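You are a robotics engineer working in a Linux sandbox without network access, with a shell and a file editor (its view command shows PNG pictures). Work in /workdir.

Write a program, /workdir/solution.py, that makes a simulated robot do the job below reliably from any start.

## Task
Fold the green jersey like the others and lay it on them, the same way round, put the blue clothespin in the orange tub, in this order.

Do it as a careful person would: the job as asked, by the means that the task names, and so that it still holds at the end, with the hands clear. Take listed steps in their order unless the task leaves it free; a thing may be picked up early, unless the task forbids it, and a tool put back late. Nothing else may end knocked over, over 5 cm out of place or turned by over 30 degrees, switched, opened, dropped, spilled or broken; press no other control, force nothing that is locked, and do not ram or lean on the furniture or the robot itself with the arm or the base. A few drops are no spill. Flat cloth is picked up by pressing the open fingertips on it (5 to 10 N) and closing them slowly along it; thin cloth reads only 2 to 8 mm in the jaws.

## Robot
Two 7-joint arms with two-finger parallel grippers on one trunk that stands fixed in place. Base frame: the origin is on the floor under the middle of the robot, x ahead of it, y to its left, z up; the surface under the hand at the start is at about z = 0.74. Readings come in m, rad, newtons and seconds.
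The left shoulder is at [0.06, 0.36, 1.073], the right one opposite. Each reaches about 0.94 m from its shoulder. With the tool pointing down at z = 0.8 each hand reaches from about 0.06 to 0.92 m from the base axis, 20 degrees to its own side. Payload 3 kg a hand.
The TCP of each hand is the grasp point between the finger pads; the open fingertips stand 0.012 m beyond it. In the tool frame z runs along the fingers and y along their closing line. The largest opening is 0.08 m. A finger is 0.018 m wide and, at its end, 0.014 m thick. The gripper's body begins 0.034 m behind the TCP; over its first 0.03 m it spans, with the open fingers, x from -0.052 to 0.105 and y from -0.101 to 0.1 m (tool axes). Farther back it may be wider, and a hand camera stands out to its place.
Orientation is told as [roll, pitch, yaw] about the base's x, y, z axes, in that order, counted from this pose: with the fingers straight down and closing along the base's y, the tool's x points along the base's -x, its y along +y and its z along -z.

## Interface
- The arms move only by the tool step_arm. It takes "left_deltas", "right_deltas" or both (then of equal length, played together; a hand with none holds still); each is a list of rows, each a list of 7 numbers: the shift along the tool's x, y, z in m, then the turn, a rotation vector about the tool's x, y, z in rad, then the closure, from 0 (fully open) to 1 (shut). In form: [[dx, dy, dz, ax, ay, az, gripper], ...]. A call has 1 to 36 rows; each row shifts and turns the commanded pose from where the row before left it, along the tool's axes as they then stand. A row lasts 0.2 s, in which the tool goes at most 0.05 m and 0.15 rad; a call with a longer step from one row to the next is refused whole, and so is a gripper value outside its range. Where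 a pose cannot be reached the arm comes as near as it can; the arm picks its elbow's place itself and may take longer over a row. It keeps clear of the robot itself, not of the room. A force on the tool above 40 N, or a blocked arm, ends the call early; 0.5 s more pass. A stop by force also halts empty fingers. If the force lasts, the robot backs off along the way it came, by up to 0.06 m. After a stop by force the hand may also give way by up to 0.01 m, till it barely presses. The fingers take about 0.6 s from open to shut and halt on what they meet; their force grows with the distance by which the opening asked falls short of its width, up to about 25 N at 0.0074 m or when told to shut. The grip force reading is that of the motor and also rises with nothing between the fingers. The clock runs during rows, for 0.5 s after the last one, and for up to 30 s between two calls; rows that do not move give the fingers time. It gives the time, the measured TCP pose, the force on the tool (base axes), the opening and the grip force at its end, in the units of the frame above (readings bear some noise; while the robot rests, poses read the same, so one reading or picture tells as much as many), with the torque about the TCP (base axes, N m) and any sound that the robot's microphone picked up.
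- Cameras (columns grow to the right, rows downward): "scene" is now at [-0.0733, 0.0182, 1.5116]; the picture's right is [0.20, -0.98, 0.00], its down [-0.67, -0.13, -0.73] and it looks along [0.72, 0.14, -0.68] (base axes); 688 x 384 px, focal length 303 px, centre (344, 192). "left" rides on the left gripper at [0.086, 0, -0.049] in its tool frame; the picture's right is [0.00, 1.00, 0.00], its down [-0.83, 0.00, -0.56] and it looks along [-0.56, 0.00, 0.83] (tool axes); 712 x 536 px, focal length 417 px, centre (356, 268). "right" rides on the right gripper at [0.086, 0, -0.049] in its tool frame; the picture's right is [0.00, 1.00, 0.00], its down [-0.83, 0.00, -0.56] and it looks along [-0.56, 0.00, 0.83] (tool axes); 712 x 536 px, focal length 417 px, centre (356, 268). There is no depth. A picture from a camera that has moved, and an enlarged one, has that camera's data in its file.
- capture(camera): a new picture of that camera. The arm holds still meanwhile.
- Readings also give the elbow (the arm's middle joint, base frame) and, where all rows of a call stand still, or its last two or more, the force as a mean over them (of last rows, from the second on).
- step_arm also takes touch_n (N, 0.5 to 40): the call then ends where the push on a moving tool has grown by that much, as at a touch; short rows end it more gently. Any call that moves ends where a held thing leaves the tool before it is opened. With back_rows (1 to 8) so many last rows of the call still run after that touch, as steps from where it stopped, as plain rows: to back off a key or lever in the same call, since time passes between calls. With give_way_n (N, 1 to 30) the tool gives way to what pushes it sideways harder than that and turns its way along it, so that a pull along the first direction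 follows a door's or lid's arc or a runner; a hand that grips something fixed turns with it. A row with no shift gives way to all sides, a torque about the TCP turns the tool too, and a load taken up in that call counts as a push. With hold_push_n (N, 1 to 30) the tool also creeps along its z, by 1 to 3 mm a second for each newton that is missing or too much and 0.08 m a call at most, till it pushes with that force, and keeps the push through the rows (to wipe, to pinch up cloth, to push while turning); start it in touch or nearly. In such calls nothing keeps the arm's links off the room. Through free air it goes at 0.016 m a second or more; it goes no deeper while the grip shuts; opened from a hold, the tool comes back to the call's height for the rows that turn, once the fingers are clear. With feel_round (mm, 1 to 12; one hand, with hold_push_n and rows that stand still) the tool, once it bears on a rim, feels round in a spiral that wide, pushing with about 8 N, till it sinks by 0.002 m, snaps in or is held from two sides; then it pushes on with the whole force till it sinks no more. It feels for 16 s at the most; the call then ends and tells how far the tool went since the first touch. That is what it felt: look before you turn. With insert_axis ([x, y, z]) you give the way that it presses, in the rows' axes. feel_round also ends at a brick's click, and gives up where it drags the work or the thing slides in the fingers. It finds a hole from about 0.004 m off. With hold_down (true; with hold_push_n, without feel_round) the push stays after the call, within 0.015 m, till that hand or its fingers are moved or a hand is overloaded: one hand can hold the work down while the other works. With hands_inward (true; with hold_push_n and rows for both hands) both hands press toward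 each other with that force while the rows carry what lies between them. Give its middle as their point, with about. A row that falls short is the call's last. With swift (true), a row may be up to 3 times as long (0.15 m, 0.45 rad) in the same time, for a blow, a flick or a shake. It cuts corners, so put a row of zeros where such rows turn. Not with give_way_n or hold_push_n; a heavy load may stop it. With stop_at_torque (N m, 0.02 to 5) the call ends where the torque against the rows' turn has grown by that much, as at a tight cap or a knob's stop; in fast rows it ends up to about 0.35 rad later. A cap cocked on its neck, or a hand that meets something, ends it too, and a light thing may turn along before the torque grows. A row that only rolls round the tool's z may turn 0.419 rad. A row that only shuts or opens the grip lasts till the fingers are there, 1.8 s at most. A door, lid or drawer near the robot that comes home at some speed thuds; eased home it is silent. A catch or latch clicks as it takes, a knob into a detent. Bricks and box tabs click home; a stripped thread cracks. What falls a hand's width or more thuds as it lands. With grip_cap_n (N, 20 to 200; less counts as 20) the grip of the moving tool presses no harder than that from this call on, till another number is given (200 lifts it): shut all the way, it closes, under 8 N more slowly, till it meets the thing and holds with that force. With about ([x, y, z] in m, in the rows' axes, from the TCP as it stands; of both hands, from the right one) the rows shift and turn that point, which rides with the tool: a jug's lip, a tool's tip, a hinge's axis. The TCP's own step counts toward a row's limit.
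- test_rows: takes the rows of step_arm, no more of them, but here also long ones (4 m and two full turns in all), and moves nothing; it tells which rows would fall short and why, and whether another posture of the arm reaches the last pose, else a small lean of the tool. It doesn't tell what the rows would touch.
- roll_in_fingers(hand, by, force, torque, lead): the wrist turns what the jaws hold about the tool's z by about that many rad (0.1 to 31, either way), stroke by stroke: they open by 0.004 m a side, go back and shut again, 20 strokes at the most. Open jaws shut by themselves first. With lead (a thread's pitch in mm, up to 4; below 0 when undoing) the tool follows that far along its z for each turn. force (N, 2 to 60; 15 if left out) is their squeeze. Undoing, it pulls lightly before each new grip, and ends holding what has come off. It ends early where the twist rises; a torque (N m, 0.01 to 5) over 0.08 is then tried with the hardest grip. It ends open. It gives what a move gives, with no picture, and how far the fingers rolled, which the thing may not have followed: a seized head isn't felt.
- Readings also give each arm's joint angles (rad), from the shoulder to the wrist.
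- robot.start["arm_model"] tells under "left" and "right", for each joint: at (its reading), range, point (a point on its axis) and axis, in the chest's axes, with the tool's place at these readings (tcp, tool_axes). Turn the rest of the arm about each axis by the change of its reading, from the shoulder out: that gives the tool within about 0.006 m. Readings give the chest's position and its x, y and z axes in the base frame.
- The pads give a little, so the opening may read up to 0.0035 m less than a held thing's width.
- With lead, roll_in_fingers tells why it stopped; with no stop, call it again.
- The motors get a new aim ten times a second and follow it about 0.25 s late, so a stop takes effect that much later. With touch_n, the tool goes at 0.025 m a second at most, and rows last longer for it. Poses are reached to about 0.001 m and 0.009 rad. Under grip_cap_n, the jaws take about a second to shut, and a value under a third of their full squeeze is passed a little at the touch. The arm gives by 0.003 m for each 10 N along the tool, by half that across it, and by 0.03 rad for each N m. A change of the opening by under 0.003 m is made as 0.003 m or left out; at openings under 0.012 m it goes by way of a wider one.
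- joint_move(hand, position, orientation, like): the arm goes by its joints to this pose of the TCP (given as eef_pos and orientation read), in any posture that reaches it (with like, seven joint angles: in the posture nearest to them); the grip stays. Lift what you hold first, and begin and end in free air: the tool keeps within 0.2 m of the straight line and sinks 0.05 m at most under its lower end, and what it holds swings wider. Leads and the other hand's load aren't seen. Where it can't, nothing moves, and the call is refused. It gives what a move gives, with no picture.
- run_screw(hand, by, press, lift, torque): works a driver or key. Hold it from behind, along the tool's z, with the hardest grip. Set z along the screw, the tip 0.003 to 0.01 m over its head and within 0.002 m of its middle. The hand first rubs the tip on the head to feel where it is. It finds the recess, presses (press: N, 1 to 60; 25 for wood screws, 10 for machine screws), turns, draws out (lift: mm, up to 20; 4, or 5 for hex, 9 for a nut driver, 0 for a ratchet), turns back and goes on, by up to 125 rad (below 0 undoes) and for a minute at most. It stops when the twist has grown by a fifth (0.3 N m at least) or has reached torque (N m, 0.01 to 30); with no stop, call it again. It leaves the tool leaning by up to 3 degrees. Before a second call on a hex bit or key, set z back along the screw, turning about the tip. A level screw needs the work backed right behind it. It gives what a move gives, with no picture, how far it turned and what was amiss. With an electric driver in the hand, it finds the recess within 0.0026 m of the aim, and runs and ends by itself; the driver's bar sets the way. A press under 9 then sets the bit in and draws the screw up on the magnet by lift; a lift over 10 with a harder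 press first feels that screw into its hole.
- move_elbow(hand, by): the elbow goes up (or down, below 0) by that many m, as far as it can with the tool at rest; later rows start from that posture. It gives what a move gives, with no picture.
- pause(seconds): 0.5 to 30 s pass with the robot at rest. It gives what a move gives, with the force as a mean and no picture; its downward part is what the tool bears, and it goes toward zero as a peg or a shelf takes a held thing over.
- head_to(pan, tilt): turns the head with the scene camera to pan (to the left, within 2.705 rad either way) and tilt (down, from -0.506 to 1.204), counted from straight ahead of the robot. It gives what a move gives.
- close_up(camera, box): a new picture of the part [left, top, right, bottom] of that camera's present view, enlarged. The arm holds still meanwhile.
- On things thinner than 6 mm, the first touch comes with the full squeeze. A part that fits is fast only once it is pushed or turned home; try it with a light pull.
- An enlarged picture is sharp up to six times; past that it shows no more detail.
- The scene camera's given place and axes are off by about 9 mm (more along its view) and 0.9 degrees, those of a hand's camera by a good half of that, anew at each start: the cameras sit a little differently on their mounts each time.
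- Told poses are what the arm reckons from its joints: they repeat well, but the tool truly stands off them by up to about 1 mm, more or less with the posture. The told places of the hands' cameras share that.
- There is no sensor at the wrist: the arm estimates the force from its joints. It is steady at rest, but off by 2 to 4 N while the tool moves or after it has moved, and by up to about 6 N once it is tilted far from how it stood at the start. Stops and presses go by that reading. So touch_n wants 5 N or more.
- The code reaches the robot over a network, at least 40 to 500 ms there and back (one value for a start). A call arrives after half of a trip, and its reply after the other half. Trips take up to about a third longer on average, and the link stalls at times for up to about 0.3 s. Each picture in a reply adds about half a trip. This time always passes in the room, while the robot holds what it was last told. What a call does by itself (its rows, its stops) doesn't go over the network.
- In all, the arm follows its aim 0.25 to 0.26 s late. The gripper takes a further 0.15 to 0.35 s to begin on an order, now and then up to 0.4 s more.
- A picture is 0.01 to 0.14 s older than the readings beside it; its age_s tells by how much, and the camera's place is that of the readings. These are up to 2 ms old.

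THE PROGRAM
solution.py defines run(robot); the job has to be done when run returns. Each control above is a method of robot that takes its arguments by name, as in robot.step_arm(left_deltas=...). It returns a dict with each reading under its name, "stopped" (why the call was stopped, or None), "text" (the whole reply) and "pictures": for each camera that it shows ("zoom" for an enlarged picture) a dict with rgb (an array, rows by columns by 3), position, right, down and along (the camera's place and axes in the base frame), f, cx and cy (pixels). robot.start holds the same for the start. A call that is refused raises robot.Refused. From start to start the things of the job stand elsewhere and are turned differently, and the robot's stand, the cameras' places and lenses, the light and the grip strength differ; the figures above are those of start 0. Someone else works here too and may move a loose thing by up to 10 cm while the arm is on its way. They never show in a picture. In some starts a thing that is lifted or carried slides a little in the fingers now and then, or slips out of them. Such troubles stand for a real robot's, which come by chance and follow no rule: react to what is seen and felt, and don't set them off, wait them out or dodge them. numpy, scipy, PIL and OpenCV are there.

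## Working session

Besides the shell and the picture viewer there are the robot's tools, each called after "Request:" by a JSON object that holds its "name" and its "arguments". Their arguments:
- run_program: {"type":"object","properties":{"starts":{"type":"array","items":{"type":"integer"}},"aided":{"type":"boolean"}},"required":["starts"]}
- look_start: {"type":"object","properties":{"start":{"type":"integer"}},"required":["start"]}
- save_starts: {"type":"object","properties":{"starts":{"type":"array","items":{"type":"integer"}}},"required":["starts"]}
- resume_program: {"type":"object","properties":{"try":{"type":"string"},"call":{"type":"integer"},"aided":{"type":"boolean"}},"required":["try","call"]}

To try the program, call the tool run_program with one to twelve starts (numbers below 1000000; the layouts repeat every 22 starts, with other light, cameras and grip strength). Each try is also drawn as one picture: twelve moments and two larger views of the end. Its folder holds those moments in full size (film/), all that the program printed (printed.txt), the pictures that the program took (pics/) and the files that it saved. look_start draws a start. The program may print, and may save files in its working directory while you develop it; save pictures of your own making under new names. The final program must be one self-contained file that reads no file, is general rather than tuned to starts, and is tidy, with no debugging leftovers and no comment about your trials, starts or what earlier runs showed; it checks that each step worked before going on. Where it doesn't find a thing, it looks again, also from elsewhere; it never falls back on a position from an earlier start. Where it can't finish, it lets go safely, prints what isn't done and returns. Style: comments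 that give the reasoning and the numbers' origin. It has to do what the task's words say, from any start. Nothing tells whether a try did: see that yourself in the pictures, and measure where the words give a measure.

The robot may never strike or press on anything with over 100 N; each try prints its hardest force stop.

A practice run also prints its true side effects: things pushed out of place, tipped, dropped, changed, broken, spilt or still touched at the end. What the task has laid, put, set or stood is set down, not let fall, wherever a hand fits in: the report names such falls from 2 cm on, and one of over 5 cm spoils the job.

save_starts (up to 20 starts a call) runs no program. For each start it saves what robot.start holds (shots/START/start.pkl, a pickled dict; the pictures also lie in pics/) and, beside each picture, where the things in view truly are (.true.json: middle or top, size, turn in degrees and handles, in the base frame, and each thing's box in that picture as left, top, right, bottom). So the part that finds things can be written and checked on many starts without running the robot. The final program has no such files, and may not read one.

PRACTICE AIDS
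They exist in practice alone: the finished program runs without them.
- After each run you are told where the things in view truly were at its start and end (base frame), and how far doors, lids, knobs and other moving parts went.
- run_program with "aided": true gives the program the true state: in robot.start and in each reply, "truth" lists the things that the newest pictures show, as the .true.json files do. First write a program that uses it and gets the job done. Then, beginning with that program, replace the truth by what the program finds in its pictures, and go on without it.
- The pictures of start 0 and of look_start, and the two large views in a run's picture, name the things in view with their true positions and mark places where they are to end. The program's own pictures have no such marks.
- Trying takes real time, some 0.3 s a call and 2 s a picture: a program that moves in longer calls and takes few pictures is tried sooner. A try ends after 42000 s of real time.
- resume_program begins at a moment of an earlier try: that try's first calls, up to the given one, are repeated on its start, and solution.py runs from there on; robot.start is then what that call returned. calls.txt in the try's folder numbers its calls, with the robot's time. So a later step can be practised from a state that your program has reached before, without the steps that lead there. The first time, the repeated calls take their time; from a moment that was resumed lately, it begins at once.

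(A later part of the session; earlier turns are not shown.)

```bash
cd /workdir && sed -n 1,420p src/b_job.py
```

```text
# ---------------------------------------------------------------------------- the job

# The small things: colour, size, top, and how they are gripped (height of the TCP, opening,
# least reading when held). The tub is taken by a long wall, above the pin that lies in it.
Kind = namedtuple('Kind', 'name colour size top grip_z opening least')
TUB = Kind('the orange tub', 'orange', TUB_SIZE, TUB_TOP, TUB_TOP - 0.002, 0.036, 0.0015)
PIN = Kind('the blue clothespin', 'blue', PIN_SIZE, PIN_TOP, TABLE + 0.016, 0.045, 0.008)

ATTEMPTS = 5
FLAT_LENGTH = COLLAR[1]
GATHERED = 0.025                        # of the bundle's length, by jaws that close from 0.064 m
ACROSS = {'left': -90, 'right': 90}     # jaws close along x, with the cameras on the outside
HANG = np.array([0.66, 0.04, 1.48])     # the jersey, 0.56 m from tip to tip, hangs clear of all


class Job:
    def __init__(self, robot):
        self.robot, self.arms = robot, Arms(robot)
        self.pan = robot.start['head pan, tilt'][0]
        self.scene_error = np.zeros(2)  # of the scene camera, in parts of its focal length
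        self.seen = {}                  # kind: where it was seen last
        self.tub_home = None            # set while the tub stands aside
        self.pile_home = None           # set while the pile is out of its place
        self.laid = None                # the green jersey in the pile's axes, once it lies there
        self.heap = self.pile = None
        # numpy raises ValueError where a picture shows nothing of what is to be measured.
        self.troubles = Setback, robot.Refused, ValueError

    # ------------------------------------------------------------------------ finding things

    def scene(self, box):
        picture = self.arms.picture('scene', box)
        picture['cx'] += picture['f'] * self.scene_error[0]
        picture['cy'] += picture['f'] * self.scene_error[1]
        return picture

    def overview(self, pan):
        self.robot.head_to(pan=float(pan), tilt=0.62)
        return self.scene([114, 62, 574, 322])

    def views(self):
        """Pictures of the whole table: from the head first, then from either hand."""
        self.arms.rest()
        for turn in (0, 0.4, -0.4):
            yield self.overview(self.pan + turn)
        for hand in HANDS:
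            for y in (0.6, 0.2):
                yield self.arms.look(hand, np.array([0.7, y * SIDE[hand]]), ACROSS[hand])
            self.arms.rest([hand])

    def search(self, find, name, first=None):
        """What find makes of the first picture, or else of any other; and that picture."""
        for source in ([first] if first else [], self.views()):
            for picture in source:
                found = find(picture)
                if found is not None:
                    return found, picture
        raise Setback(f'{name} was not found')

    def finder(self, kind, near, within):
        return lambda picture: find_thing(picture, kind.colour, kind.size, kind.top, near, within,
                                          self.pile)

    def locate_heap(self):
        def find(picture):
            found = outlines(footprint(picture, 'green', TABLE + 0.005, TABLE + 0.025))
            return found[0] if found and area(found[0]) > 0.01 else None
        self.heap = rectangle(self.search(find, 'the green jersey')[0])

    def side_view(self, folded):
        """A folded jersey from close by. It is always seen from its own right side, so the
        camera's error is the same for all of them and drops out when one is laid on another."""
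        return self.arms.look('right', folded.origin, folded.yaw + 90)

    def locate_pile(self):
        for _ in range(3):
            picture = self.side_view(self.pile)
            pile = find_pile(picture)
            if pile is None:
                self.pile = self.search(find_pile, 'the pile')[0]
                continue
            moved, self.pile = distance(pile.origin, self.pile.origin), pile
            if moved < 0.04:
                return
        raise Setback('the pile was not seen clearly')

    def survey(self):
        self.locate_heap()
        self.pan = np.arctan2(self.heap.origin[1], self.heap.origin[0] + 0.07)
        view = self.overview(self.pan)
        rough, seen_in = self.search(find_pile, 'the pile', view)
        self.pile = rough
        self.locate_pile()
        # The hand camera is the truer one, so the pile serves to set the scene camera right.
        error = (pixel(seen_in, [*rough.origin, PILE_TOP])
                 - pixel(seen_in, [*self.pile.origin, PILE_TOP])) / seen_in['f']
        if seen_in is view and np.linalg.norm(error) < 0.045:
            self.scene_error = error
            view['cx'] += view['f'] * error[0]
            view['cy'] += view['f'] * error[1]
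        x, y = self.heap.origin[0], self.pile.origin[1]
        self.front = self.search(lambda picture: table_edge(picture, (x - 0.08, y + 0.15), 0, -1),
                                 "the table's front edge",
                                 self.arms.look('right', np.array([x - 0.15, y]), 90))[0]
        self.ends = [self.search(lambda picture: table_edge(
            picture, self.heap.origin + [0.1, 0.2 * way], 1, way), "the table's end", view)[0]
                     for way in (-1, 1)]
        for kind in (TUB, PIN):
            self.seen[kind] = self.search(self.finder(kind, self.heap.origin, 0.7), kind.name,
                                          view)[0]
        # The hands reach equally well with the hem at y = -0.24. It moves right, as far as the
        # left hand allows, to leave the tub room on the table; and it keeps clear of the pile.
        self.hem = max(np.clip(self.ends[1] - 0.66, -0.34, -0.24),
                       self.pile.corners()[:, 1].max() + 0.025)
        self.arms.rest(['right'])

    # ------------------------------------------------------------------------ tub and pin

    @staticmethod
    def grip_on(kind, thing, hand):
        """Where and in which posture this hand grips the thing; None where it is too far."""
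        spot = thing.origin
        if kind is TUB:
            walls = thing.world([[side * (TUB_SIZE[1] - TUB_WALL) / 2, 0] for side in (-1, 1)])
            spot = walls[np.argmin(distance(walls, SHOULDER[hand][:2]))]
        at = np.r_[spot, kind.grip_z]
        pose = reaching(hand, at, wrap(thing.yaw, bearing(hand, at), 180))
        if np.hypot(*pose[1:]) > 10:
            pose = gripping(hand, at, thing.yaw, 45) if kind is PIN else None
        return None if pose is None else (at, pose)

    def hand_for(self, thing):
        return min(HANDS, key=lambda hand: distance(thing.origin, SHOULDER[hand][:2]))

    def inspect(self, kind, hand):
        """Looks at the thing from just above, till it lies where it was thought to lie."""
        for _ in range(4):
            guess = self.seen[kind]
            yaw = wrap(guess.yaw, bearing(hand, guess.origin), 180)
            picture = self.arms.look(hand, guess.origin, yaw, 0.2 if kind is TUB else 0.16)
            thing = self.finder(kind, guess.origin, 0.15)(picture)
            self.seen[kind] = thing or self.search(self.finder(kind, guess.origin, 0.4),
                                                   kind.name)[0]
            if thing and distance(thing.origin, guess.origin) < 0.02:
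                return picture
        raise Setback(f'{kind.name} was not seen clearly')

    def take(self, kind, hand):
        """Grips the thing gently; gives the place of the grip."""
        for _ in range(3):
            self.inspect(kind, hand)
            grip = self.grip_on(kind, self.seen[kind], hand)
            if grip is None:
                raise Setback(f'{kind.name} is out of reach')
            at, pose = grip
            self.arms.move({hand: [To(at + [0, 0, 0.04], pose, kind.opening)]}, grip_cap_n=20)
            if not self.arms.move({hand: [To(at, rows=4)]}, touch_n=10):
                self.arms.move({hand: [To(gap=0)]})
                if self.arms.gap(hand) > kind.least:
                    return at
            self.arms.release([hand], kind.opening)
        raise Setback(f'{kind.name} could not be gripped')

    def carry(self, kind, hand, goal):
        """Takes the thing and sets it down with its middle at the goal. It is carried just clear
        of the table, or of what lies in the way, so that a slip does no harm."""
        for _ in range(3):
            at = self.take(kind, hand)
            thing = self.seen[kind]
            way = polyline([thing.origin, goal])
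            others = [(self.heap, HEAP_TOP), (self.pile, PILE_TOP + 0.03)]
            others += [(seen, other.top) for other, seen in self.seen.items() if other is not kind]
            lift = 0.006 + max([0] + [top - TABLE + 0.01 for other, top in others if other and
                                      other.clearance(way).min() < kind.size[0] / 2 + 0.025])
            end = at + [*(goal - thing.origin), 0]
            try:
                self.arms.move({hand: [To(at + [0, 0, lift], rows=2),
                                       To(end + [0, 0, lift], rows=2 + len(way) // 8),
                                       To(end + [0, 0, 0.006]), To(end, rows=2)]})
            except Setback:
                self.seen[kind] = Frame(thing.origin + (self.arms.at(hand) - at)[:2], thing.yaw,
                                        thing.size)
                self.let_go()
                continue
            self.arms.release([hand], kind.opening)
            self.seen[kind] = Frame(goal, thing.yaw, thing.size)
            self.inspect(kind, hand)
            if distance(self.seen[kind].origin, goal) < 0.02:
                return
        raise Setback(f'{kind.name} could not be moved')

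    def parking(self, kind):
        """A hand and a near place for a thing that is off the folding ground and off the way to
        the pile; None if it lies clear already."""
        thing = self.seen[kind]
        reach = np.ptp(thing.corners(), axis=0) / 2
        way = cKDTree(polyline([(self.front + 0.2, self.hem), self.pile.origin]))

        def room(spots):
            beside = np.maximum(self.hem - 0.1 - spots[:, 1], spots[:, 1] - self.hem - FLAT_LENGTH - 0.04)
            return np.min([beside, way.query(spots)[0] - 0.18, self.heap.clearance(spots) - 0.1],
                          axis=0) - reach[1]

        if room(thing.origin[None])[0] > 0.03:
            return None
        spots = np.mgrid[self.front + reach[0] + 0.025:0.86:0.02,
                         self.ends[0] + 0.045:self.ends[1] - 0.045:0.005].reshape(2, -1).T
        free = room(spots) > 0
        for other, seen in self.seen.items():
            if other is not kind:       # with room for the open fingers beside either
                free &= seen.clearance(spots) > kind.size[0] / 2 + 0.04
        cost = distance(spots, thing.origin) - 3 * np.minimum(room(spots), 0.06)
        if kind is TUB:                 # at the front, to leave the pin a place behind it
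            cost += 2 * spots[:, 0]
        for spot in spots[free][np.argsort(cost[free])]:
            for hand in sorted(HANDS, key=lambda hand: distance(spot, SHOULDER[hand][:2])):
                grip = distance(spot, SHOULDER[hand][:2]) < 0.78 and self.grip_on(kind, thing, hand)
                if grip and in_reach(hand, grip[0] + [*(spot - thing.origin), 0], grip[1]):
                    return hand, spot
        raise Setback(f'there is no room to put {kind.name} aside')

    def clear_table(self):
        """The jersey needs more room than there is between the pile and the tub."""
        for kind in (TUB, PIN):
            plan = self.parking(kind)
            if plan:
                self.inspect(kind, plan[0])
                plan = self.parking(kind)
            if plan:
                if kind is TUB:
                    self.tub_home = plan[0], self.seen[TUB].origin
                self.carry(kind, *plan)
        self.arms.rest()
        for hand in HANDS:      # cloth wants the full grip again
            self.arms.move({hand: [To(self.arms.at(hand) + [0, 0, 0.005])]}, grip_cap_n=200)

    def return_tub(self):
        if self.tub_home:
            self.carry(TUB, *self.tub_home)
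            self.tub_home = None

    def pin_into_tub(self):
        hand = self.hand_for(Frame((self.seen[TUB].origin + self.seen[PIN].origin) / 2, 0))
        for _ in range(3):
            # The pin goes lengthwise into the half of the tub that the other pin leaves free.
            picture = self.inspect(TUB, hand)
            tub = self.seen[TUB]
            if self.pin_is_in(picture):
                return
            yellow = tub.local(places(footprint(picture, 'yellow', PIN_TOP)))
            yellow = yellow[np.all(abs(yellow) < np.array(TUB_SIZE[::-1]) / 2 - TUB_WALL, axis=1)]
            spot = tub.world([-0.011 * np.sign(yellow[:, 0].mean()) if len(yellow) else 0, 0])
            at = self.take(PIN, hand)
            pose = posture(wrap(tub.yaw, bearing(hand, spot), 180))
            over, floor = TUB_TOP + 0.035, PIN.grip_z + 0.004
            try:
                self.arms.move({hand: [To([*at[:2], over], rows=2), To([*spot, over], pose, rows=6),
                                       To([*spot, TUB_TOP + 0.022], rows=2)]})
                self.arms.move({hand: [To([*spot, floor], rows=8)]}, touch_n=5)
                if self.arms.at(hand)[2] > floor + 0.016:
                    raise Setback('the pin came down on the rim')
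                self.arms.release([hand], self.arms.gap(hand) + 0.008)
            except Setback:
                if self.arms.holds(hand):
                    self.arms.move({hand: [To([*spot, over]), To([*at[:2], over]), To(at, rows=4)]})
                self.let_go()
        if not self.pin_is_in(self.inspect(TUB, hand)):
            raise Setback('the clothespin did not go into the tub')

    def pin_is_in(self, picture):
        blue = self.seen[TUB].local(places(footprint(picture, 'blue', PIN_TOP)))
        inside = np.all(abs(blue) < np.array(TUB_SIZE[::-1]) / 2 - TUB_WALL / 2, axis=1)
        return inside.sum() * CELL ** 2 > 0.3 * np.prod(PIN_SIZE)

    def let_go(self):
        """Lowers what the hands still hold till it touches, opens them, and lifts them."""
        high, low = {}, {}
        for hand in filter(self.arms.holds, HANDS):
            x, y, z = self.arms.at(hand)
            x = max(x, self.front + 0.05)
            pose = reaching(hand, [x, y, TABLE], self.arms.pose(hand)[0])
            high[hand] = [To([x, y, z + 0.01]), To([x, y, min(z + 0.01, 0.86)], pose)]
            low[hand] = [To([x, y, TABLE + 0.016])]
        if high:
            with suppress(Setback, self.robot.Refused):
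                self.arms.move(high)
                self.arms.move(low, touch_n=6)
        for hand in HANDS:
            with suppress(Setback, self.robot.Refused):
                self.arms.release([hand], 0.045)

    # ------------------------------------------------------------------------ unfolding

    def cloth(self, pictures, z=TABLE + 0.005):
        """The jersey's outline and print. Of two pictures, each serves for its own end."""
        mask = footprint(pictures[0], 'green', z)
        if len(pictures) == 2:
            middle = (pictures[0]['position'][1] + pictures[1]['position'][1]) / 2
            column = int((MAP_CORNER[1] - middle) / CELL)
            mask[:, column:] = footprint(pictures[1], 'green', z)[:, column:]
        found = outlines(mask)
        if not found or area(found[0]) < 0.01:
            raise Setback('the jersey is not where it should be')
        return found[0], lettering(mask, found[0])

    def from_above(self, x, y, apart=0.24, z=TABLE + 0.005):
        ways = {}
        for hand in HANDS:
            at = [x, y + apart * SIDE[hand], 1.05]
            ways[hand] = [To(at, reaching(hand, at, ACROSS[hand]), OPEN)]
        self.arms.move(ways)
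        return self.cloth([self.arms.picture(hand) for hand in HANDS], z)

    def take_tip(self):
        """The left hand pinches the jersey's leftmost tip. Where that is too far for it, the
        right hand draws the tip nearer first."""
        tip = self.heap.origin + [0, np.ptp(self.heap.corners()[:, 1]) / 2]
        hand = None
        for _ in range(6):
            last, hand = hand, 'left' if distance(tip, SHOULDER['left'][:2]) < 0.84 else 'right'
            if last not in (None, hand):
                self.arms.rest([last])
            yaw = -70 if hand == 'left' else -90
            outline = self.cloth([self.arms.look(hand, tip - [0, 0.02], yaw, 0.24)])[0]
            near = np.min([distance(outline, SHOULDER[either][:2]) for either in HANDS], axis=0)
            outline = outline[(outline[:, 0] > self.front + 0.03) & (near < 0.84)]
            require(len(outline), 'the jersey is out of reach')
            guess, tip = tip, outline[outline[:, 1] > outline[:, 1].max() - 0.003].mean(axis=0)
            if distance(tip, guess) > 0.04:
                continue
            inward = angle(outline[distance(outline, tip) < 0.05].mean(axis=0) - tip)
            spot = tip + 0.017 * heading(inward)
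            pose = gripping(hand, [*spot, TABLE + 0.011], inward, 75)
            if pose is None:
                continue
            self.arms.pinch({hand: (spot, pose)}, spot + heading(inward), 0.045, 0.001)
            if hand == 'left':
                return spot
            tip = np.array([min(spot[0], 0.7), spot[1] + 0.2])
            self.arms.move({hand: [To([*spot, 0.78]), To([*tip, 0.79], rows=6), To([*tip, 0.76])]})
            self.arms.release([hand])
        raise Setback('no tip of the jersey could be taken')

    def lowest_corner(self):
        """The lowest point of the hanging jersey, and how broad that corner looks to the right
        hand. This hand's camera tells its height and its x; the scene camera tells its y."""
        side = self.arms.picture('right')
        column, row = pixel(self.arms.picture('scene'), [*HANG[:2], 1.0])
        behind = self.scene([int(column) - 70, int(row) - 40, int(column) + 70, int(row) + 70])

        def lowest(picture, axis, level):
            mask = cv2.morphologyEx(np.uint8(coloured(picture, 'green')), cv2.MORPH_OPEN,
                                    np.ones((3, 3)))
            points = sight(picture, np.argwhere(mask)[:, ::-1], axis, level)
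            points = points[distance(points[:, :2], HANG[:2]) < 0.15]
            require(len(points) > 300, 'the jersey does not hang from the hand')
            z = np.sort(points[:, 2])[10]
            tip = points[points[:, 2] < z + 0.02, :2]
            return np.r_[tip.mean(axis=0), z], np.ptp(tip[:, 0])

        y = lowest(behind, 0, lowest(side, 1, HANG[1])[0][0])[0][1]
        return lowest(side, 1, y)

    def take_diagonal(self):
        """Hangs the jersey by a tip and takes the corner that hangs lowest with the right hand.
        Gives the length of cloth between the hands."""
        spot = self.take_tip()
        self.robot.head_to(pan=0.0, tilt=0.6)
        level = posture(90, 75)
        self.arms.move({
            'left': [To([*spot, 0.85]), To([0.66, (spot[1] + HANG[1]) / 2, 1.1], posture(-75, 10, -40)),
                     To(HANG, posture(-82, 50, -40))],
            'right': [To(), To([0.58, -0.40, 1.14], posture(35, 15, 90)),
                      To([0.66, -0.26, 1.04], level, 0.065)]})
        # Jaws that close within the cloth's plane roll its front against its back, which leaves
        # pleats. Seen square on, the lowest 0.02 m of a right-angled corner are 0.04 m broad.
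        tip, breadth = self.lowest_corner()
        if breadth > 0.045:
            self.arms.move({'left': [To(pose=posture(-118, 50, -40), rows=8), To(rows=4)]})
            tip = self.lowest_corner()[0]
        along = tool_axes(level)[:, 2]
        for _ in range(3):
            require(tip[2] > 0.88, 'the jersey hangs too low')
            # The pads close 0.02 m above the very tip, with the cloth well between them.
            self.arms.move({'right': [To(tip + [0, 0, 0.02] - 0.092 * along, rows=3)]})
            at = self.lowest_corner()[0] + [0, 0, 0.02] + 0.008 * along
            require(at[2] > 0.9, 'the jersey hangs too low')
            self.arms.move({'right': [To(at, rows=3), To(gap=0)]})
            if self.arms.holds('right'):
                return distance(self.arms.at('left'), self.arms.at('right'))
            self.arms.move({'right': [To(gap=0.065), To(at - 0.14 * along, rows=3)]})
            tip = self.lowest_corner()[0]
        raise Setback('the hanging corner could not be caught')

    def sweep(self, ys, yaws, path):
        """Both hands, each at its own y, follow one path of (x, z, rows)."""
        ways = {hand: [] for hand in HANDS}
        for x, z, rows in path:
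            for hand in HANDS:
                pose = reaching(hand, [x, ys[hand], z], yaws[hand])
                at = [x, ys[hand], max(z, TABLE + 0.012 + body_depth(pose))]
                ways[hand].append(To(at, pose, rows=rows))
        return ways

    def lay_away(self, ys, yaws, far):
        """Lowers the hanging jersey in front of the table and draws it over the front edge, which
        smooths it; the side that faced the robot comes to lie on top."""
        near = self.front - 0.05
        self.arms.move(self.sweep(ys, yaws, [(near, 1.0, 4), (near + 0.09, 0.88, 4),
                                             (far - 0.1, 0.80, 6), (far, 0.768, 4)]))
        self.arms.release(HANDS)

    def spread(self):
        """From any heap to the jersey lying flat, held up by a shoulder and the hem corner below."""
        length = self.take_diagonal()
        if length < 0.46:       # from a cuff to the far hem corner is over 0.5 m
            raise Setback('the jersey was not taken by a tip')
        # Held by a cuff and the far hem corner, the jersey hangs doubled along that diagonal.
```

```bash
cd /workdir && sed -n 420,860p src/b_job.py
```

```text
        # Held by a cuff and the far hem corner, the jersey hangs doubled along that diagonal.
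        # Laid toward the robot it shows its collar and the other shoulder.
        middle = np.clip(-0.04, self.hem + 0.235, self.hem + 0.27)
        ys = {hand: middle + SIDE[hand] * (length - 0.025) / 2 for hand in HANDS}
        slack = {hand: ys[hand] - 0.03 * SIDE[hand] for hand in HANDS}
        ways = self.sweep(slack, ACROSS, [(0.72, 1.14, 1)])
        near = self.front - 0.05
        rest = self.sweep(ys, ACROSS, [(0.72, 1.14, 2), (near + 0.36, 1.07, 4),
                                       (near + 0.16, 0.86, 7), (near, 0.80, 5)])
        self.arms.move(ways)
        self.arms.move(rest)
        self.arms.move({'left': [To([self.front + 0.01, ys['left'] - 0.015, 0.79], rows=3),
                                 To(gap=0.03), To([self.front + 0.01, ys['left'], 0.86], rows=2),
                                 To([0.69, middle + 0.24, 1.05], posture(-90), OPEN)]})
        outline = self.cloth([self.arms.picture('left')])[0]
        guesses = []
        for yaw in (20, 45, 70):
            turn = Frame((0, 0), yaw)
            cuff = outline[np.argmax(outline @ turn.world((0.9, 0.44)))]
            guesses.append(Frame(cuff - turn.world(CUFF_TOP), yaw))
        shape = polyline([CUFF_LOW, CUFF_TOP, SEAM, COLLAR, NECK, mirrored(COLLAR)])
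        jersey, share = match(shape, outline, guesses, self.front)
        corner = self.arms.at('right')[:2]
        require(share > 0.75 and distance(jersey.world(HEM_CORNER), corner) < 0.15,
                'the shoulder was not found')
        shoulder = outline[np.argmin(distance(outline, jersey.world(SHOULDER_HOLD)))]
        spot = shoulder - 0.018 * heading(jersey.yaw)
        pose = gripping('left', [*spot, TABLE + 0.011], jersey.yaw, 90)
        if pose is None:
            raise Setback('the shoulder is out of reach')
        pose[0] = wrap(pose[0], -130, 180)      # with the camera away from the other hand
        self.arms.pinch({'left': (spot, pose)}, jersey.origin)
        # The hand turns along with the jersey, so that the cloth is not twisted in its hold.
        self.hold_up({'left': np.clip(pose[0] + 90 - jersey.yaw, -125, -90), 'right': 90}, spot)

    def hold_up(self, yaws, spot):
        ys = {'left': self.hem + 0.40, 'right': self.hem + 0.015}
        ways = self.sweep(ys, yaws, [(self.front - 0.04, 1.2, 6), (self.front - 0.04, 1.2, 2)])
        ways['left'][0] = ways['left'][0]._replace(at=np.add(ways['left'][0].at, [0, -0.04, 0]))
        over = [0.62, ys['left'] - 0.085, 1.0]
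        self.arms.move({
            'left': [To([*spot, 0.83], rows=2), To(over, reaching('left', over, yaws['left']))]
                    + ways['left'],
            'right': [To(), To([0.58, ys['right'] - 0.01, 1.0], posture(90))] + ways['right']})
        self.lay_away(ys, yaws, max(0.845, self.front + 0.31))

    def flat_jersey(self):
        """The frame of the jersey (origin in the middle of the hem) lying flat, print up."""
        for _ in range(3):
            outline, white = self.from_above(0.69, self.hem + 0.235)
            shape = polyline([SEAM, COLLAR, NECK] + [mirrored(p) for p in
                             (COLLAR, SEAM, CUFF_TOP, CUFF_LOW, ARMPIT, HEM_CORNER)]
                             + [HEM_CORNER, ARMPIT])
            guess = Frame((outline[:, 0].max() - 0.18, outline[:, 1].min()), 90)
            jersey, share = match(shape, outline, [guess], self.front)
            if share < 0.6:
                break
            uv = jersey.local(outline)
            if share > 0.72 and len(white) > 500:
                return jersey, uv
            # Print down, or not smooth: turn it over by its near side.
            u = max(crossings(uv, 1, 0.03)[0] + 0.02, self.front + 0.036 - jersey.origin[0])
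            self.turn_over(jersey, uv, {'left': max(u, -0.155), 'right': u},
                           max(0.845, self.front + 0.31))
        raise Setback('the jersey did not come to lie flat')

    # ------------------------------------------------------------------------ folding

    def turn_over(self, jersey, uv, u, far):
        """Pinches both ends of a lengthwise line, lifts, and lays the jersey down turned over. The
        strip on the near side of that line hangs down behind and ends folded on top."""
        low, high = crossings(uv, 0, u['right'])[0], crossings(uv, 0, u['left'])[1]
        require(high - low > 0.35, 'the jersey does not lie spread out')
        spots = {'left': jersey.world((u['left'], high - 0.022)),
                 'right': jersey.world((u['right'], low + 0.021))}
        spots = self.arms.pinch({hand: (spots[hand], posture(ACROSS[hand] + jersey.yaw - 90))
                                 for hand in HANDS}, jersey.world((u['right'], 0.24)))
        ys = {'right': self.hem + 0.02, 'left': self.hem + 0.02 + distance(*spots.values())}
        ways = self.sweep(ys, ACROSS, [(self.front - 0.01, 1.0, 5), (self.front - 0.04, 1.16, 4)])
        self.arms.move({hand: [To([*(spots[hand] - [0.02, 0]), 0.83], rows=3)] + ways[hand]
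                        for hand in HANDS})
        self.lay_away(ys, ACROSS, far)

    def fold_far_side(self):
        jersey, uv = self.flat_jersey()
        # The near side lies smoothest, so the flap is measured from there.
        hem = crossings(uv, 1, 0.03)[0] + HEM_CORNER[0] - self.width / 2
        u = {'left': 0.008 - self.width / 2, 'right': np.clip(hem, -0.125, -0.075)}
        self.turn_over(jersey, uv, u, max(0.86, self.front + 0.32))

    def folded_length(self, outline, sides):
        """A frame along one or both long edges of a lengthwise fold, with its origin on the hem;
        and the outline in that frame."""
        rough = Frame((outline[:, 0].mean(), outline[:, 1].min()), 90)
        slope, offset = np.mean([edge_line(rough.local(outline), side, 0.05, 0.41)
                                 for side in sides], axis=0)
        frame = Frame(rough.world((offset, 0)), 90 - np.degrees(slope))
        uv = frame.local(outline)
        left, right = crossings(uv, 1, 0.08)
        hem = np.median([crossings(uv, 0, u)[0] for u in np.linspace(left, right, 13)[2:-2]])
        frame.origin = frame.world((0, hem))
        return frame, frame.local(outline)

    def fold_near_side(self):
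        crease, uv = self.folded_length(self.from_above(0.69, self.hem + 0.235)[0], [1])
        flaws = [collar_offset(uv, -self.width / 2), uv[:, 1].max() - FLAT_LENGTH,
                 crossings(uv, 1, 0.04)[0] + self.width / 2 + HEM_CORNER[0]]
        require(np.abs(flaws).max() < 0.03, 'the first side fold is crooked')
        # The second crease mirrors the first about the collar, as far as the width allows.
        self.width -= np.clip(2 * flaws[0], -0.012, 0.006)
        corner = uv[np.argmin(uv.sum(axis=1))]
        u = max(uv[:, 0].min() + 0.022, self.front + 0.028 - crease.world((0, 0.33))[0])
        sleeve = np.array([u, np.mean(crossings(uv[uv[:, 1] > 0.2], 0, u))])
        holds = {'left': sleeve, 'right': corner + [0.014, 0.018]}
        spots = {hand: (crease.world(holds[hand]), posture(ACROSS[hand] + crease.yaw - 90))
                 for hand in HANDS}
        spots = self.arms.pinch(spots, crease.world((0, 0.3)))
        # Closing from 0.04 m, the jaws gather half of that from the jersey's side.
        holds = {hand: crease.local(spots[hand]) + [0.02, 0] for hand in HANDS}
        # The jersey is drawn toward the robot first, so that both hands can reach its far side;
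        # and to the right, if the pile allows it and the right hand would not reach the collar.
        x = self.front + 0.012 + self.width
        beside = polyline(self.pile.corners()[[0, 1, 2, 3, 0]])
        free = np.max(beside[beside[:, 0] < x + 0.03, 1], initial=-1) + 0.025
        drawn = Frame((x, min(crease.origin[1], max(free, -0.15))), 90)
        ways = {}
        for hand, (u, v) in holds.items():
            radius = -self.width - u
            way = [To([*crease.world((u - 0.03, v)), 0.77], rows=2),
                   To([*drawn.world((u, v)), 0.772], posture(ACROSS[hand]), rows=6)]
            for turn in np.radians([40, 75, 105, 135]):
                place = drawn.world((-self.width - radius * np.cos(turn), v))
                way.append(To([*place, 0.757 + max(0.025, 0.8 * radius * np.sin(turn))], rows=2))
            # The bend takes up a little cloth, and the sleeve ends on top of the other one.
            short, z = (0.004, 0.772) if hand == 'left' else (0.008, 0.765)
            ways[hand] = way + [To([*drawn.world((radius - self.width - short, v)), z], rows=2)]
        self.arms.move(ways)
        cuff = self.arms.at('left')[:2]
        self.arms.release(HANDS, onward=(0.035, 0))
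        self.arms.wipe('left', cuff - [0.055, 0], cuff + [0.05, 0], TABLE + 0.029, opening=0.01)

    def strip(self):
        """The frame of the jersey folded lengthwise, and its outline in that frame."""
        outline = self.from_above(self.front + 0.13, self.hem + 0.235, z=TABLE + 0.008)[0]
        strip, uv = self.folded_length(outline, [-1, 1])
        flaws = [np.ptp(crossings(uv, 1, v)) - self.width for v in (0.03, 0.24, 0.42)]
        flaws += [collar_offset(uv, 0), uv[:, 1].max() - FLAT_LENGTH]
        require(np.abs(flaws).max() < 0.03, 'the second side fold is crooked')
        return strip, uv

    def take_shoulders(self, strip, uv):
        """Pinches both corners of the collar end. The hands are close together here: the right
        one comes in low from the robot's side and always stays under the left arm."""
        near, far = crossings(uv, 1, 0.41)
        spots = {hand: strip.world((u, crossings(uv, 0, u)[1] - 0.018))
                 for hand, u in (('left', far - 0.019), ('right', near + 0.019))}
        for toward in strip.yaw - 90 + np.arange(15, 50, 5):
            poses = {'left': posture(strip.yaw - 270), 'right': posture(toward + 180, 36, toward)}
            if in_reach('right', [*spots['right'], TABLE + 0.012], poses['right']):
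                break
        x, y = spots['right']
        self.arms.move({'left': [To([*spots['left'], 0.98], poses['left'], 0.04)],
                        'right': [To([x, -0.15, 0.93], posture(175), 0.04)]})
        self.arms.move({'right': [To([x - 0.01, y - 0.15, 0.80], posture(180, 30, -10)),
                                  To([x, y, 0.782], poses['right'])]})
        spots = self.arms.pinch({hand: (spots[hand], poses[hand]) for hand in HANDS},
                                strip.world((0, 0.3)), least=0.0018, thick=0.001, above=0.025)
        return {hand: strip.local(spots[hand]) for hand in HANDS}, poses

    def fold_in_half(self):
        strip, uv = self.strip()
        holds, poses = self.take_shoulders(strip, uv)
        held, length = np.mean([v for _, v in holds.values()]), uv[:, 1].max()
        wipe = -0.055 * heading(strip.yaw)

        def through(path, aside=0.0):
            ways = {hand: [] for hand in HANDS}
            for v, z, rows in path:
                for hand, (u, own) in holds.items():
                    at = [*strip.world((u + aside, v + own - held)), z]
                    pose = posture(strip.yaw + 90, 36 + 6 * (z > 0.9), -10)
                    if hand == 'left':      # with reach to spare for wiping out the tab
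                        pose = reaching(hand, at + np.r_[wipe, 0], poses[hand][0])
                    elif v > held - 0.05:
                        pose = poses[hand]
                    ways[hand].append(To(at, pose, rows=rows))
            self.arms.move(ways)

        # Lifting the collar end by 0.2 m draws the hem 0.1 m after it. It is drawn on till the
        # left hand can reach it, at y = -0.10.
        pull = max(0.0, -0.10 - strip.origin[1] - 0.10)
        hem = 0.10 + pull
        through([(held - 0.005, 0.80, 3), (held, 0.95, 6), (held + pull, 0.95, 1 + int(pull / 0.025)),
                 (hem + length / 2, 0.935, 5), (hem + 0.15, 0.905, 4)])
        aside, hem = self.hem_under_hands(strip, hem)
        aside -= np.mean([u for u, _ in holds.values()])
        end = hem + length - held + 0.012
        through([(end + 0.05, 0.85, 4), (end + 0.012, 0.80, 3), (end, 0.775, 3)], aside)
        self.arms.release(HANDS, onward=wipe)
        x, y = strip.world((aside, hem + length / 4))
        self.arms.move({'right': [To(self.arms.at('right') - [0.03, 0.1, 0], posture(175, 22, -40)),
                                  To([x - 0.03, y - 0.3, 1.0], posture(150))],
                        'left': [To(), To([self.arms.at('left')[0], y + 0.05, 0.98])]})
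        self.arms.rest(['left'])
        return Frame((x, y), strip.yaw - 180)

    def hem_under_hands(self, strip, expected):
        """The middle of the hem, which wanders sideways as it is drawn along."""
        mask = footprint(self.arms.picture('right'), 'green', TABLE + 0.006)
        uv = strip.local(places(mask))
        uv = uv[(abs(uv[:, 0]) < 0.15) & (abs(uv[:, 1] - expected) < 0.08)]
        require(len(uv) > 200, 'the hem is not under the hands')
        hem = np.median([crossings(uv, 0, u)[0] for u in np.linspace(-0.06, 0.05, 11)])
        edges = np.median([crossings(uv, 1, hem + v) for v in (0.015, 0.025, 0.035)], axis=0)
        return edges.mean(), hem

    # ------------------------------------------------------------------------ onto the pile

    def folded(self, guess, z):
        """The rectangle of the folded jersey, with v toward its collar; and its outline."""
        outline = self.cloth([self.side_view(guess)], z)[0]
        return squared(outline, guess.yaw), outline

    def check_fold(self, bundle, outline):
        """The task's measures. The others look 0.015 m smaller than they are, for their round
        edges; the picture's own error is about 0.003 m."""
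        self.insist(abs(bundle.size - self.pile.size - 0.012).max() < 0.025,
                    'the jersey is not folded to the size of the others')
        self.insist(bundle.clearance(outline).max() < 0.018, 'a part of the jersey sticks out')
        self.insist(max(distance(outline, corner).min() for corner in bundle.corners()) < 0.035,
                    'the folded jersey is not square')

    def insist(self, condition, complaint):
        """A flaw is a reason to begin again. In the last attempt it is only reported."""
        if self.attempt == ATTEMPTS and not condition:
            print(f'Not done neatly: {complaint}.')
        else:
            require(condition, complaint)

    def drag_pile(self, goal, top):
        """Slides the pile under the open fingertips. They grip it better than the table does,
        so with 15 N it follows them, turns included."""
        pile, turn = self.pile, np.clip(wrap(goal.yaw - self.pile.yaw), -70, 70)
        goal = Frame(goal.origin, pile.yaw + turn, pile.size)
        far = max(pile, goal, key=lambda end: distance(end.origin, SHOULDER['right'][:2]))
        toward = bearing('right', far.origin)
        beyond = distance(far.origin, SHOULDER['right'][:2]) - 0.77
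        spot = far.origin - np.clip(beyond, 0, 0.06) * heading(toward)
        tilt = np.hypot(*reaching('right', [*spot, PILE_TOP], toward)[1:])
        way = []
        rows = 4 + int((distance(pile.origin, goal.origin) + 0.002 * abs(turn)) / 0.016)
        for part in (1 - np.cos(np.linspace(0, np.pi, rows))) / 2:      # no jerk at either end
            frame = Frame(pile.origin + part * (goal.origin - pile.origin), pile.yaw + part * turn)
            way.append((frame.world(far.local(spot)),
                        posture(wrap(frame.yaw - far.yaw) + toward, tilt)))
        xy, pose = way[0]
        self.arms.move({'right': [To([*xy, top + 0.1], pose, OPEN),
                                  To([*xy, top + tip_depth(pose) + 0.015], rows=3),
                                  To([*xy, top + tip_depth(pose) + 0.006], rows=3)]})
        z = self.arms.press('right', 15)
        self.arms.move({'right': [To([*xy, z], pose) for xy, pose in way[1:]]})
        self.pile = goal
        self.arms.release(['right'], OPEN)

    def fetch_pile(self, bundle):
        """Brings the pile next to the bundle, and turns its collar end toward the left hand."""
        goal = Frame((self.front + 0.10, min(-0.29, bundle.corners()[:, 1].min() - 0.19)), 25)
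        self.locate_pile()
        for _ in range(3):
            before = self.pile
            self.pile_home = self.pile_home or before
            self.drag_pile(goal, PILE_TOP)
            self.locate_pile()
            if distance(self.pile.origin, goal.origin) < 0.02 and abs(self.pile.yaw - goal.yaw) < 10:
                return
        raise Setback('the pile could not be drawn near')

    def return_pile(self):
        """Slides the pile back. Where the green jersey hides it, that shows how far it came."""
        for _ in range(3 if self.pile_home else 0):
            self.drag_pile(self.pile_home, PILE_TOP + (0.021 if self.laid else 0))
            if self.laid:
                expected = Frame(self.pile.world(self.laid.origin), self.pile.yaw + self.laid.yaw)
                seen = self.folded(expected, PILE_TOP + 0.012)[0]
                self.pile = Frame(self.pile.origin + seen.origin - expected.origin,
                                  self.pile.yaw + seen.yaw - expected.yaw, self.pile.size)
            else:
                self.locate_pile()
            if (distance(self.pile.origin, self.pile_home.origin) < 0.02
                    and abs(wrap(self.pile.yaw - self.pile_home.yaw)) < 10):
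                self.pile_home = None
                break
        require(not self.pile_home, 'the pile did not go back to its place')

    def take_bundle(self, bundle, uv):
        """Scoops up both corners of the collar end; held there, no flap can fall open. The outer
        fingers come down beyond the hem, or it would stay behind."""
        holds = {}
        for hand in HANDS:
            u = -SIDE[hand] * (bundle.size[0] / 2 - 0.024)
            holds[hand] = bundle.world((u, crossings(uv, 0, u)[1] - 0.027))
        leaning = [posture(bundle.yaw - 90, tilt, bundle.yaw + 90) for tilt in range(0, 37, 3)]
        poses = {'right': posture(bundle.yaw + 90, 30),
                 'left': next((pose for pose in leaning if
                               in_reach('left', [*holds['left'], TABLE], pose)), leaning[-1])}
        x, y = holds['right']
        self.arms.move({'left': [To([*holds['left'], 0.98], poses['left'], 0.064)],
                        'right': [To([x, y - 0.25, 0.93], posture(0), 0.064)]})
        self.arms.move({'right': [To([x - 0.01, y - 0.1, 0.87], poses['right']), To([x, y, 0.82])]})
        holds = self.arms.pinch({hand: (holds[hand], poses[hand]) for hand in HANDS},
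                                bundle.origin, 0.064, 0.005, 0.002, 0.05)
        return {hand: bundle.local(holds[hand]) for hand in HANDS}

    def lay_on_pile(self, bundle, outline):
        """Lifts the bundle till it hangs, swings it round, and lays it down crease first."""
        holds, pile = self.take_bundle(bundle, bundle.local(outline)), self.pile
        gaps = {hand: self.arms.gap(hand) for hand in HANDS}
        held, turn = np.mean([v for _, v in holds.values()]), wrap(pile.yaw - bundle.yaw)
        hang = bundle.size[1] / 2 + held - GATHERED

        def through(path):
            """Each step: the middle between the holds, the share of the turn, height and rows.
            The hands lean so that their wrists and forearms stay apart."""
            ways = {hand: [] for hand in HANDS}
            for xy, part, z, rows in path:
                frame = Frame(xy, bundle.yaw + part * turn)
                for hand in HANDS:
                    at = np.r_[frame.world(holds[hand] - [0, held]), z]
                    pose = posture(frame.yaw + 90, 30)
                    if hand == 'left':      # with reach to spare for wiping out the tab
                        pose = reaching(hand, at + [*0.05 * frame.axes[1], 0], frame.yaw - 90,
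                                        24 * part)
                    ways[hand].append(To(at, pose, rows=rows))
            self.arms.move(ways)

        top = PILE_TOP + hang + 0.035
        start, end = bundle.world((0, held - 0.03)), pile.world((0, -bundle.size[1] / 2))
        through([(bundle.world((0, held - 0.005)), 0, 0.80, 3),
                 (bundle.world((0, held - 0.018)), 0, 0.91, 4), (start, 0.25, top, 5)])
        require(all(self.arms.gap(hand) > 0.65 * gaps[hand] for hand in HANDS),
                'a part of the bundle slid out of the jaws')
        through([(start + part * (end - start), 0.25 + 0.75 * part, top, 4)
                 for part in (0.25, 0.5, 0.75, 1)])
        self.hanging()
        through([(pile.world((0, held - GATHERED - back)), 1, PILE_TOP + height, rows)
                 for back, height, rows in
                 [(hang, hang + 0.015, 3), (hang - 0.025, hang - 0.015, 3), (0.09, 0.115, 4),
                  (0.04, 0.075, 3), (0.012, 0.045, 3), (0.0, 0.03, 2)]])
        self.arms.release(HANDS, 0.04, 0.05 * pile.axes[1])
        self.arms.rest(['left'])
        self.hanging()
        self.arms.wipe('right', pile.world((0, 0.005)), pile.world((0, pile.size[1] / 2 + 0.012)),
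                       PILE_TOP + 0.039, posture(pile.yaw), OPEN)

    def hanging(self):
        pass

    def check_on_pile(self):
        laid, outline = self.folded(self.pile, PILE_TOP + 0.012)
        self.check_fold(laid, outline)
        edges = self.pile.local(laid.world(np.array([[-1, 0], [1, 0], [0, -1], [0, 1]]) * laid.size / 2))
        off = abs(edges).max(axis=1) - np.repeat(self.pile.size + 0.012, 2) / 2
        self.insist(abs(off).max() < 0.025 and abs(wrap(laid.yaw - self.pile.yaw)) < 12,
                    'the folded jersey lies askew')
        self.laid = Frame(self.pile.local(laid.origin), wrap(laid.yaw - self.pile.yaw))

    def take_off_pile(self):
        """Pinches up with the right hand whatever green lies on the pile."""
        green = places(footprint(self.side_view(self.pile), 'green', PILE_TOP + 0.005))
        green = green[np.all(abs(self.pile.local(green)) < self.pile.size / 2 - 0.025, axis=1)]
        if len(green) > 100:
            spot = green[np.argmin(distance(green, green.mean(axis=0)))]
            pose = reaching('right', [*spot, PILE_TOP], bearing('right', spot))
            self.arms.pinch({'right': (spot, pose)}, self.pile.origin + 0.001, least=0.001,
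                            thick=PILE_TOP - TABLE, above=0.08)

    def lay_aside(self):
        """After a setback, hangs the jersey from one hand and lays it out along the table, clear
        of the front edge and the pile. A corner of it then shows at the left."""
        free = [hand for hand in HANDS if not self.arms.holds(hand)] or ['left']
        self.arms.release(free, 0.045)
        self.arms.rest(free)
        if len(free) == 2 and self.pile_home:
            self.take_off_pile()
        for hand in filter(self.arms.holds, HANDS):
            ends = [max(self.hem, self.pile.corners()[:, 1].max()) + 0.07, self.hem + 0.42]
            first, last = ends[::SIDE[hand]]
            way = [To([*self.arms.at(hand)[:2], max(self.arms.at(hand)[2], 0.95)], rows=4)]
            for y, z, rows in ((first, 1.33, 8), ((first + last) / 2, 0.95, 10), (last, 0.78, 8)):
                at = [self.front + 0.17, y, z]
                way.append(To(at, reaching(hand, at, ACROSS[hand]), rows=rows))
            self.arms.move({hand: way})
            self.arms.release([hand])

    def fold_and_lay(self):
        for self.attempt in range(1, ATTEMPTS + 1):
            try:
                if self.attempt > 1:
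                    self.return_pile()
                    self.locate_heap()
                self.width = self.pile.size[0] + 0.004
                self.spread()
                self.fold_far_side()
                self.fold_near_side()
                bundle, outline = self.folded(self.fold_in_half(), TABLE + 0.010)
                self.check_fold(bundle, outline)
                self.fetch_pile(bundle)
                self.lay_on_pile(bundle, outline)
                self.check_on_pile()
                self.heap = None
                return
            except self.troubles as trouble:
                print(f'Attempt {self.attempt} at the fold: {trouble}.')
                try:
                    self.lay_aside()
                except self.troubles:
                    self.let_go()
        raise Setback('the jersey did not come out neat')


def run(robot):
    job = Job(robot)

    def done(name, step):
        try:
            step()
            return True
        except job.troubles as trouble:
            print(f'Not done: {name} ({trouble}).')
            job.let_go()
            return False

    folded = (done('find the things', job.survey) and done('make room', job.clear_table)
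              and done('fold the jersey and lay it on the pile', job.fold_and_lay))
    done('put the pile back', job.return_pile)
    done('put the tub back', job.return_tub)
    if folded:
        done('put the clothespin in the tub', job.pin_into_tub)
    else:
        print('Not done: the jersey, and the clothespin, which comes after it.')
    done('clear the hands', job.arms.rest)
```

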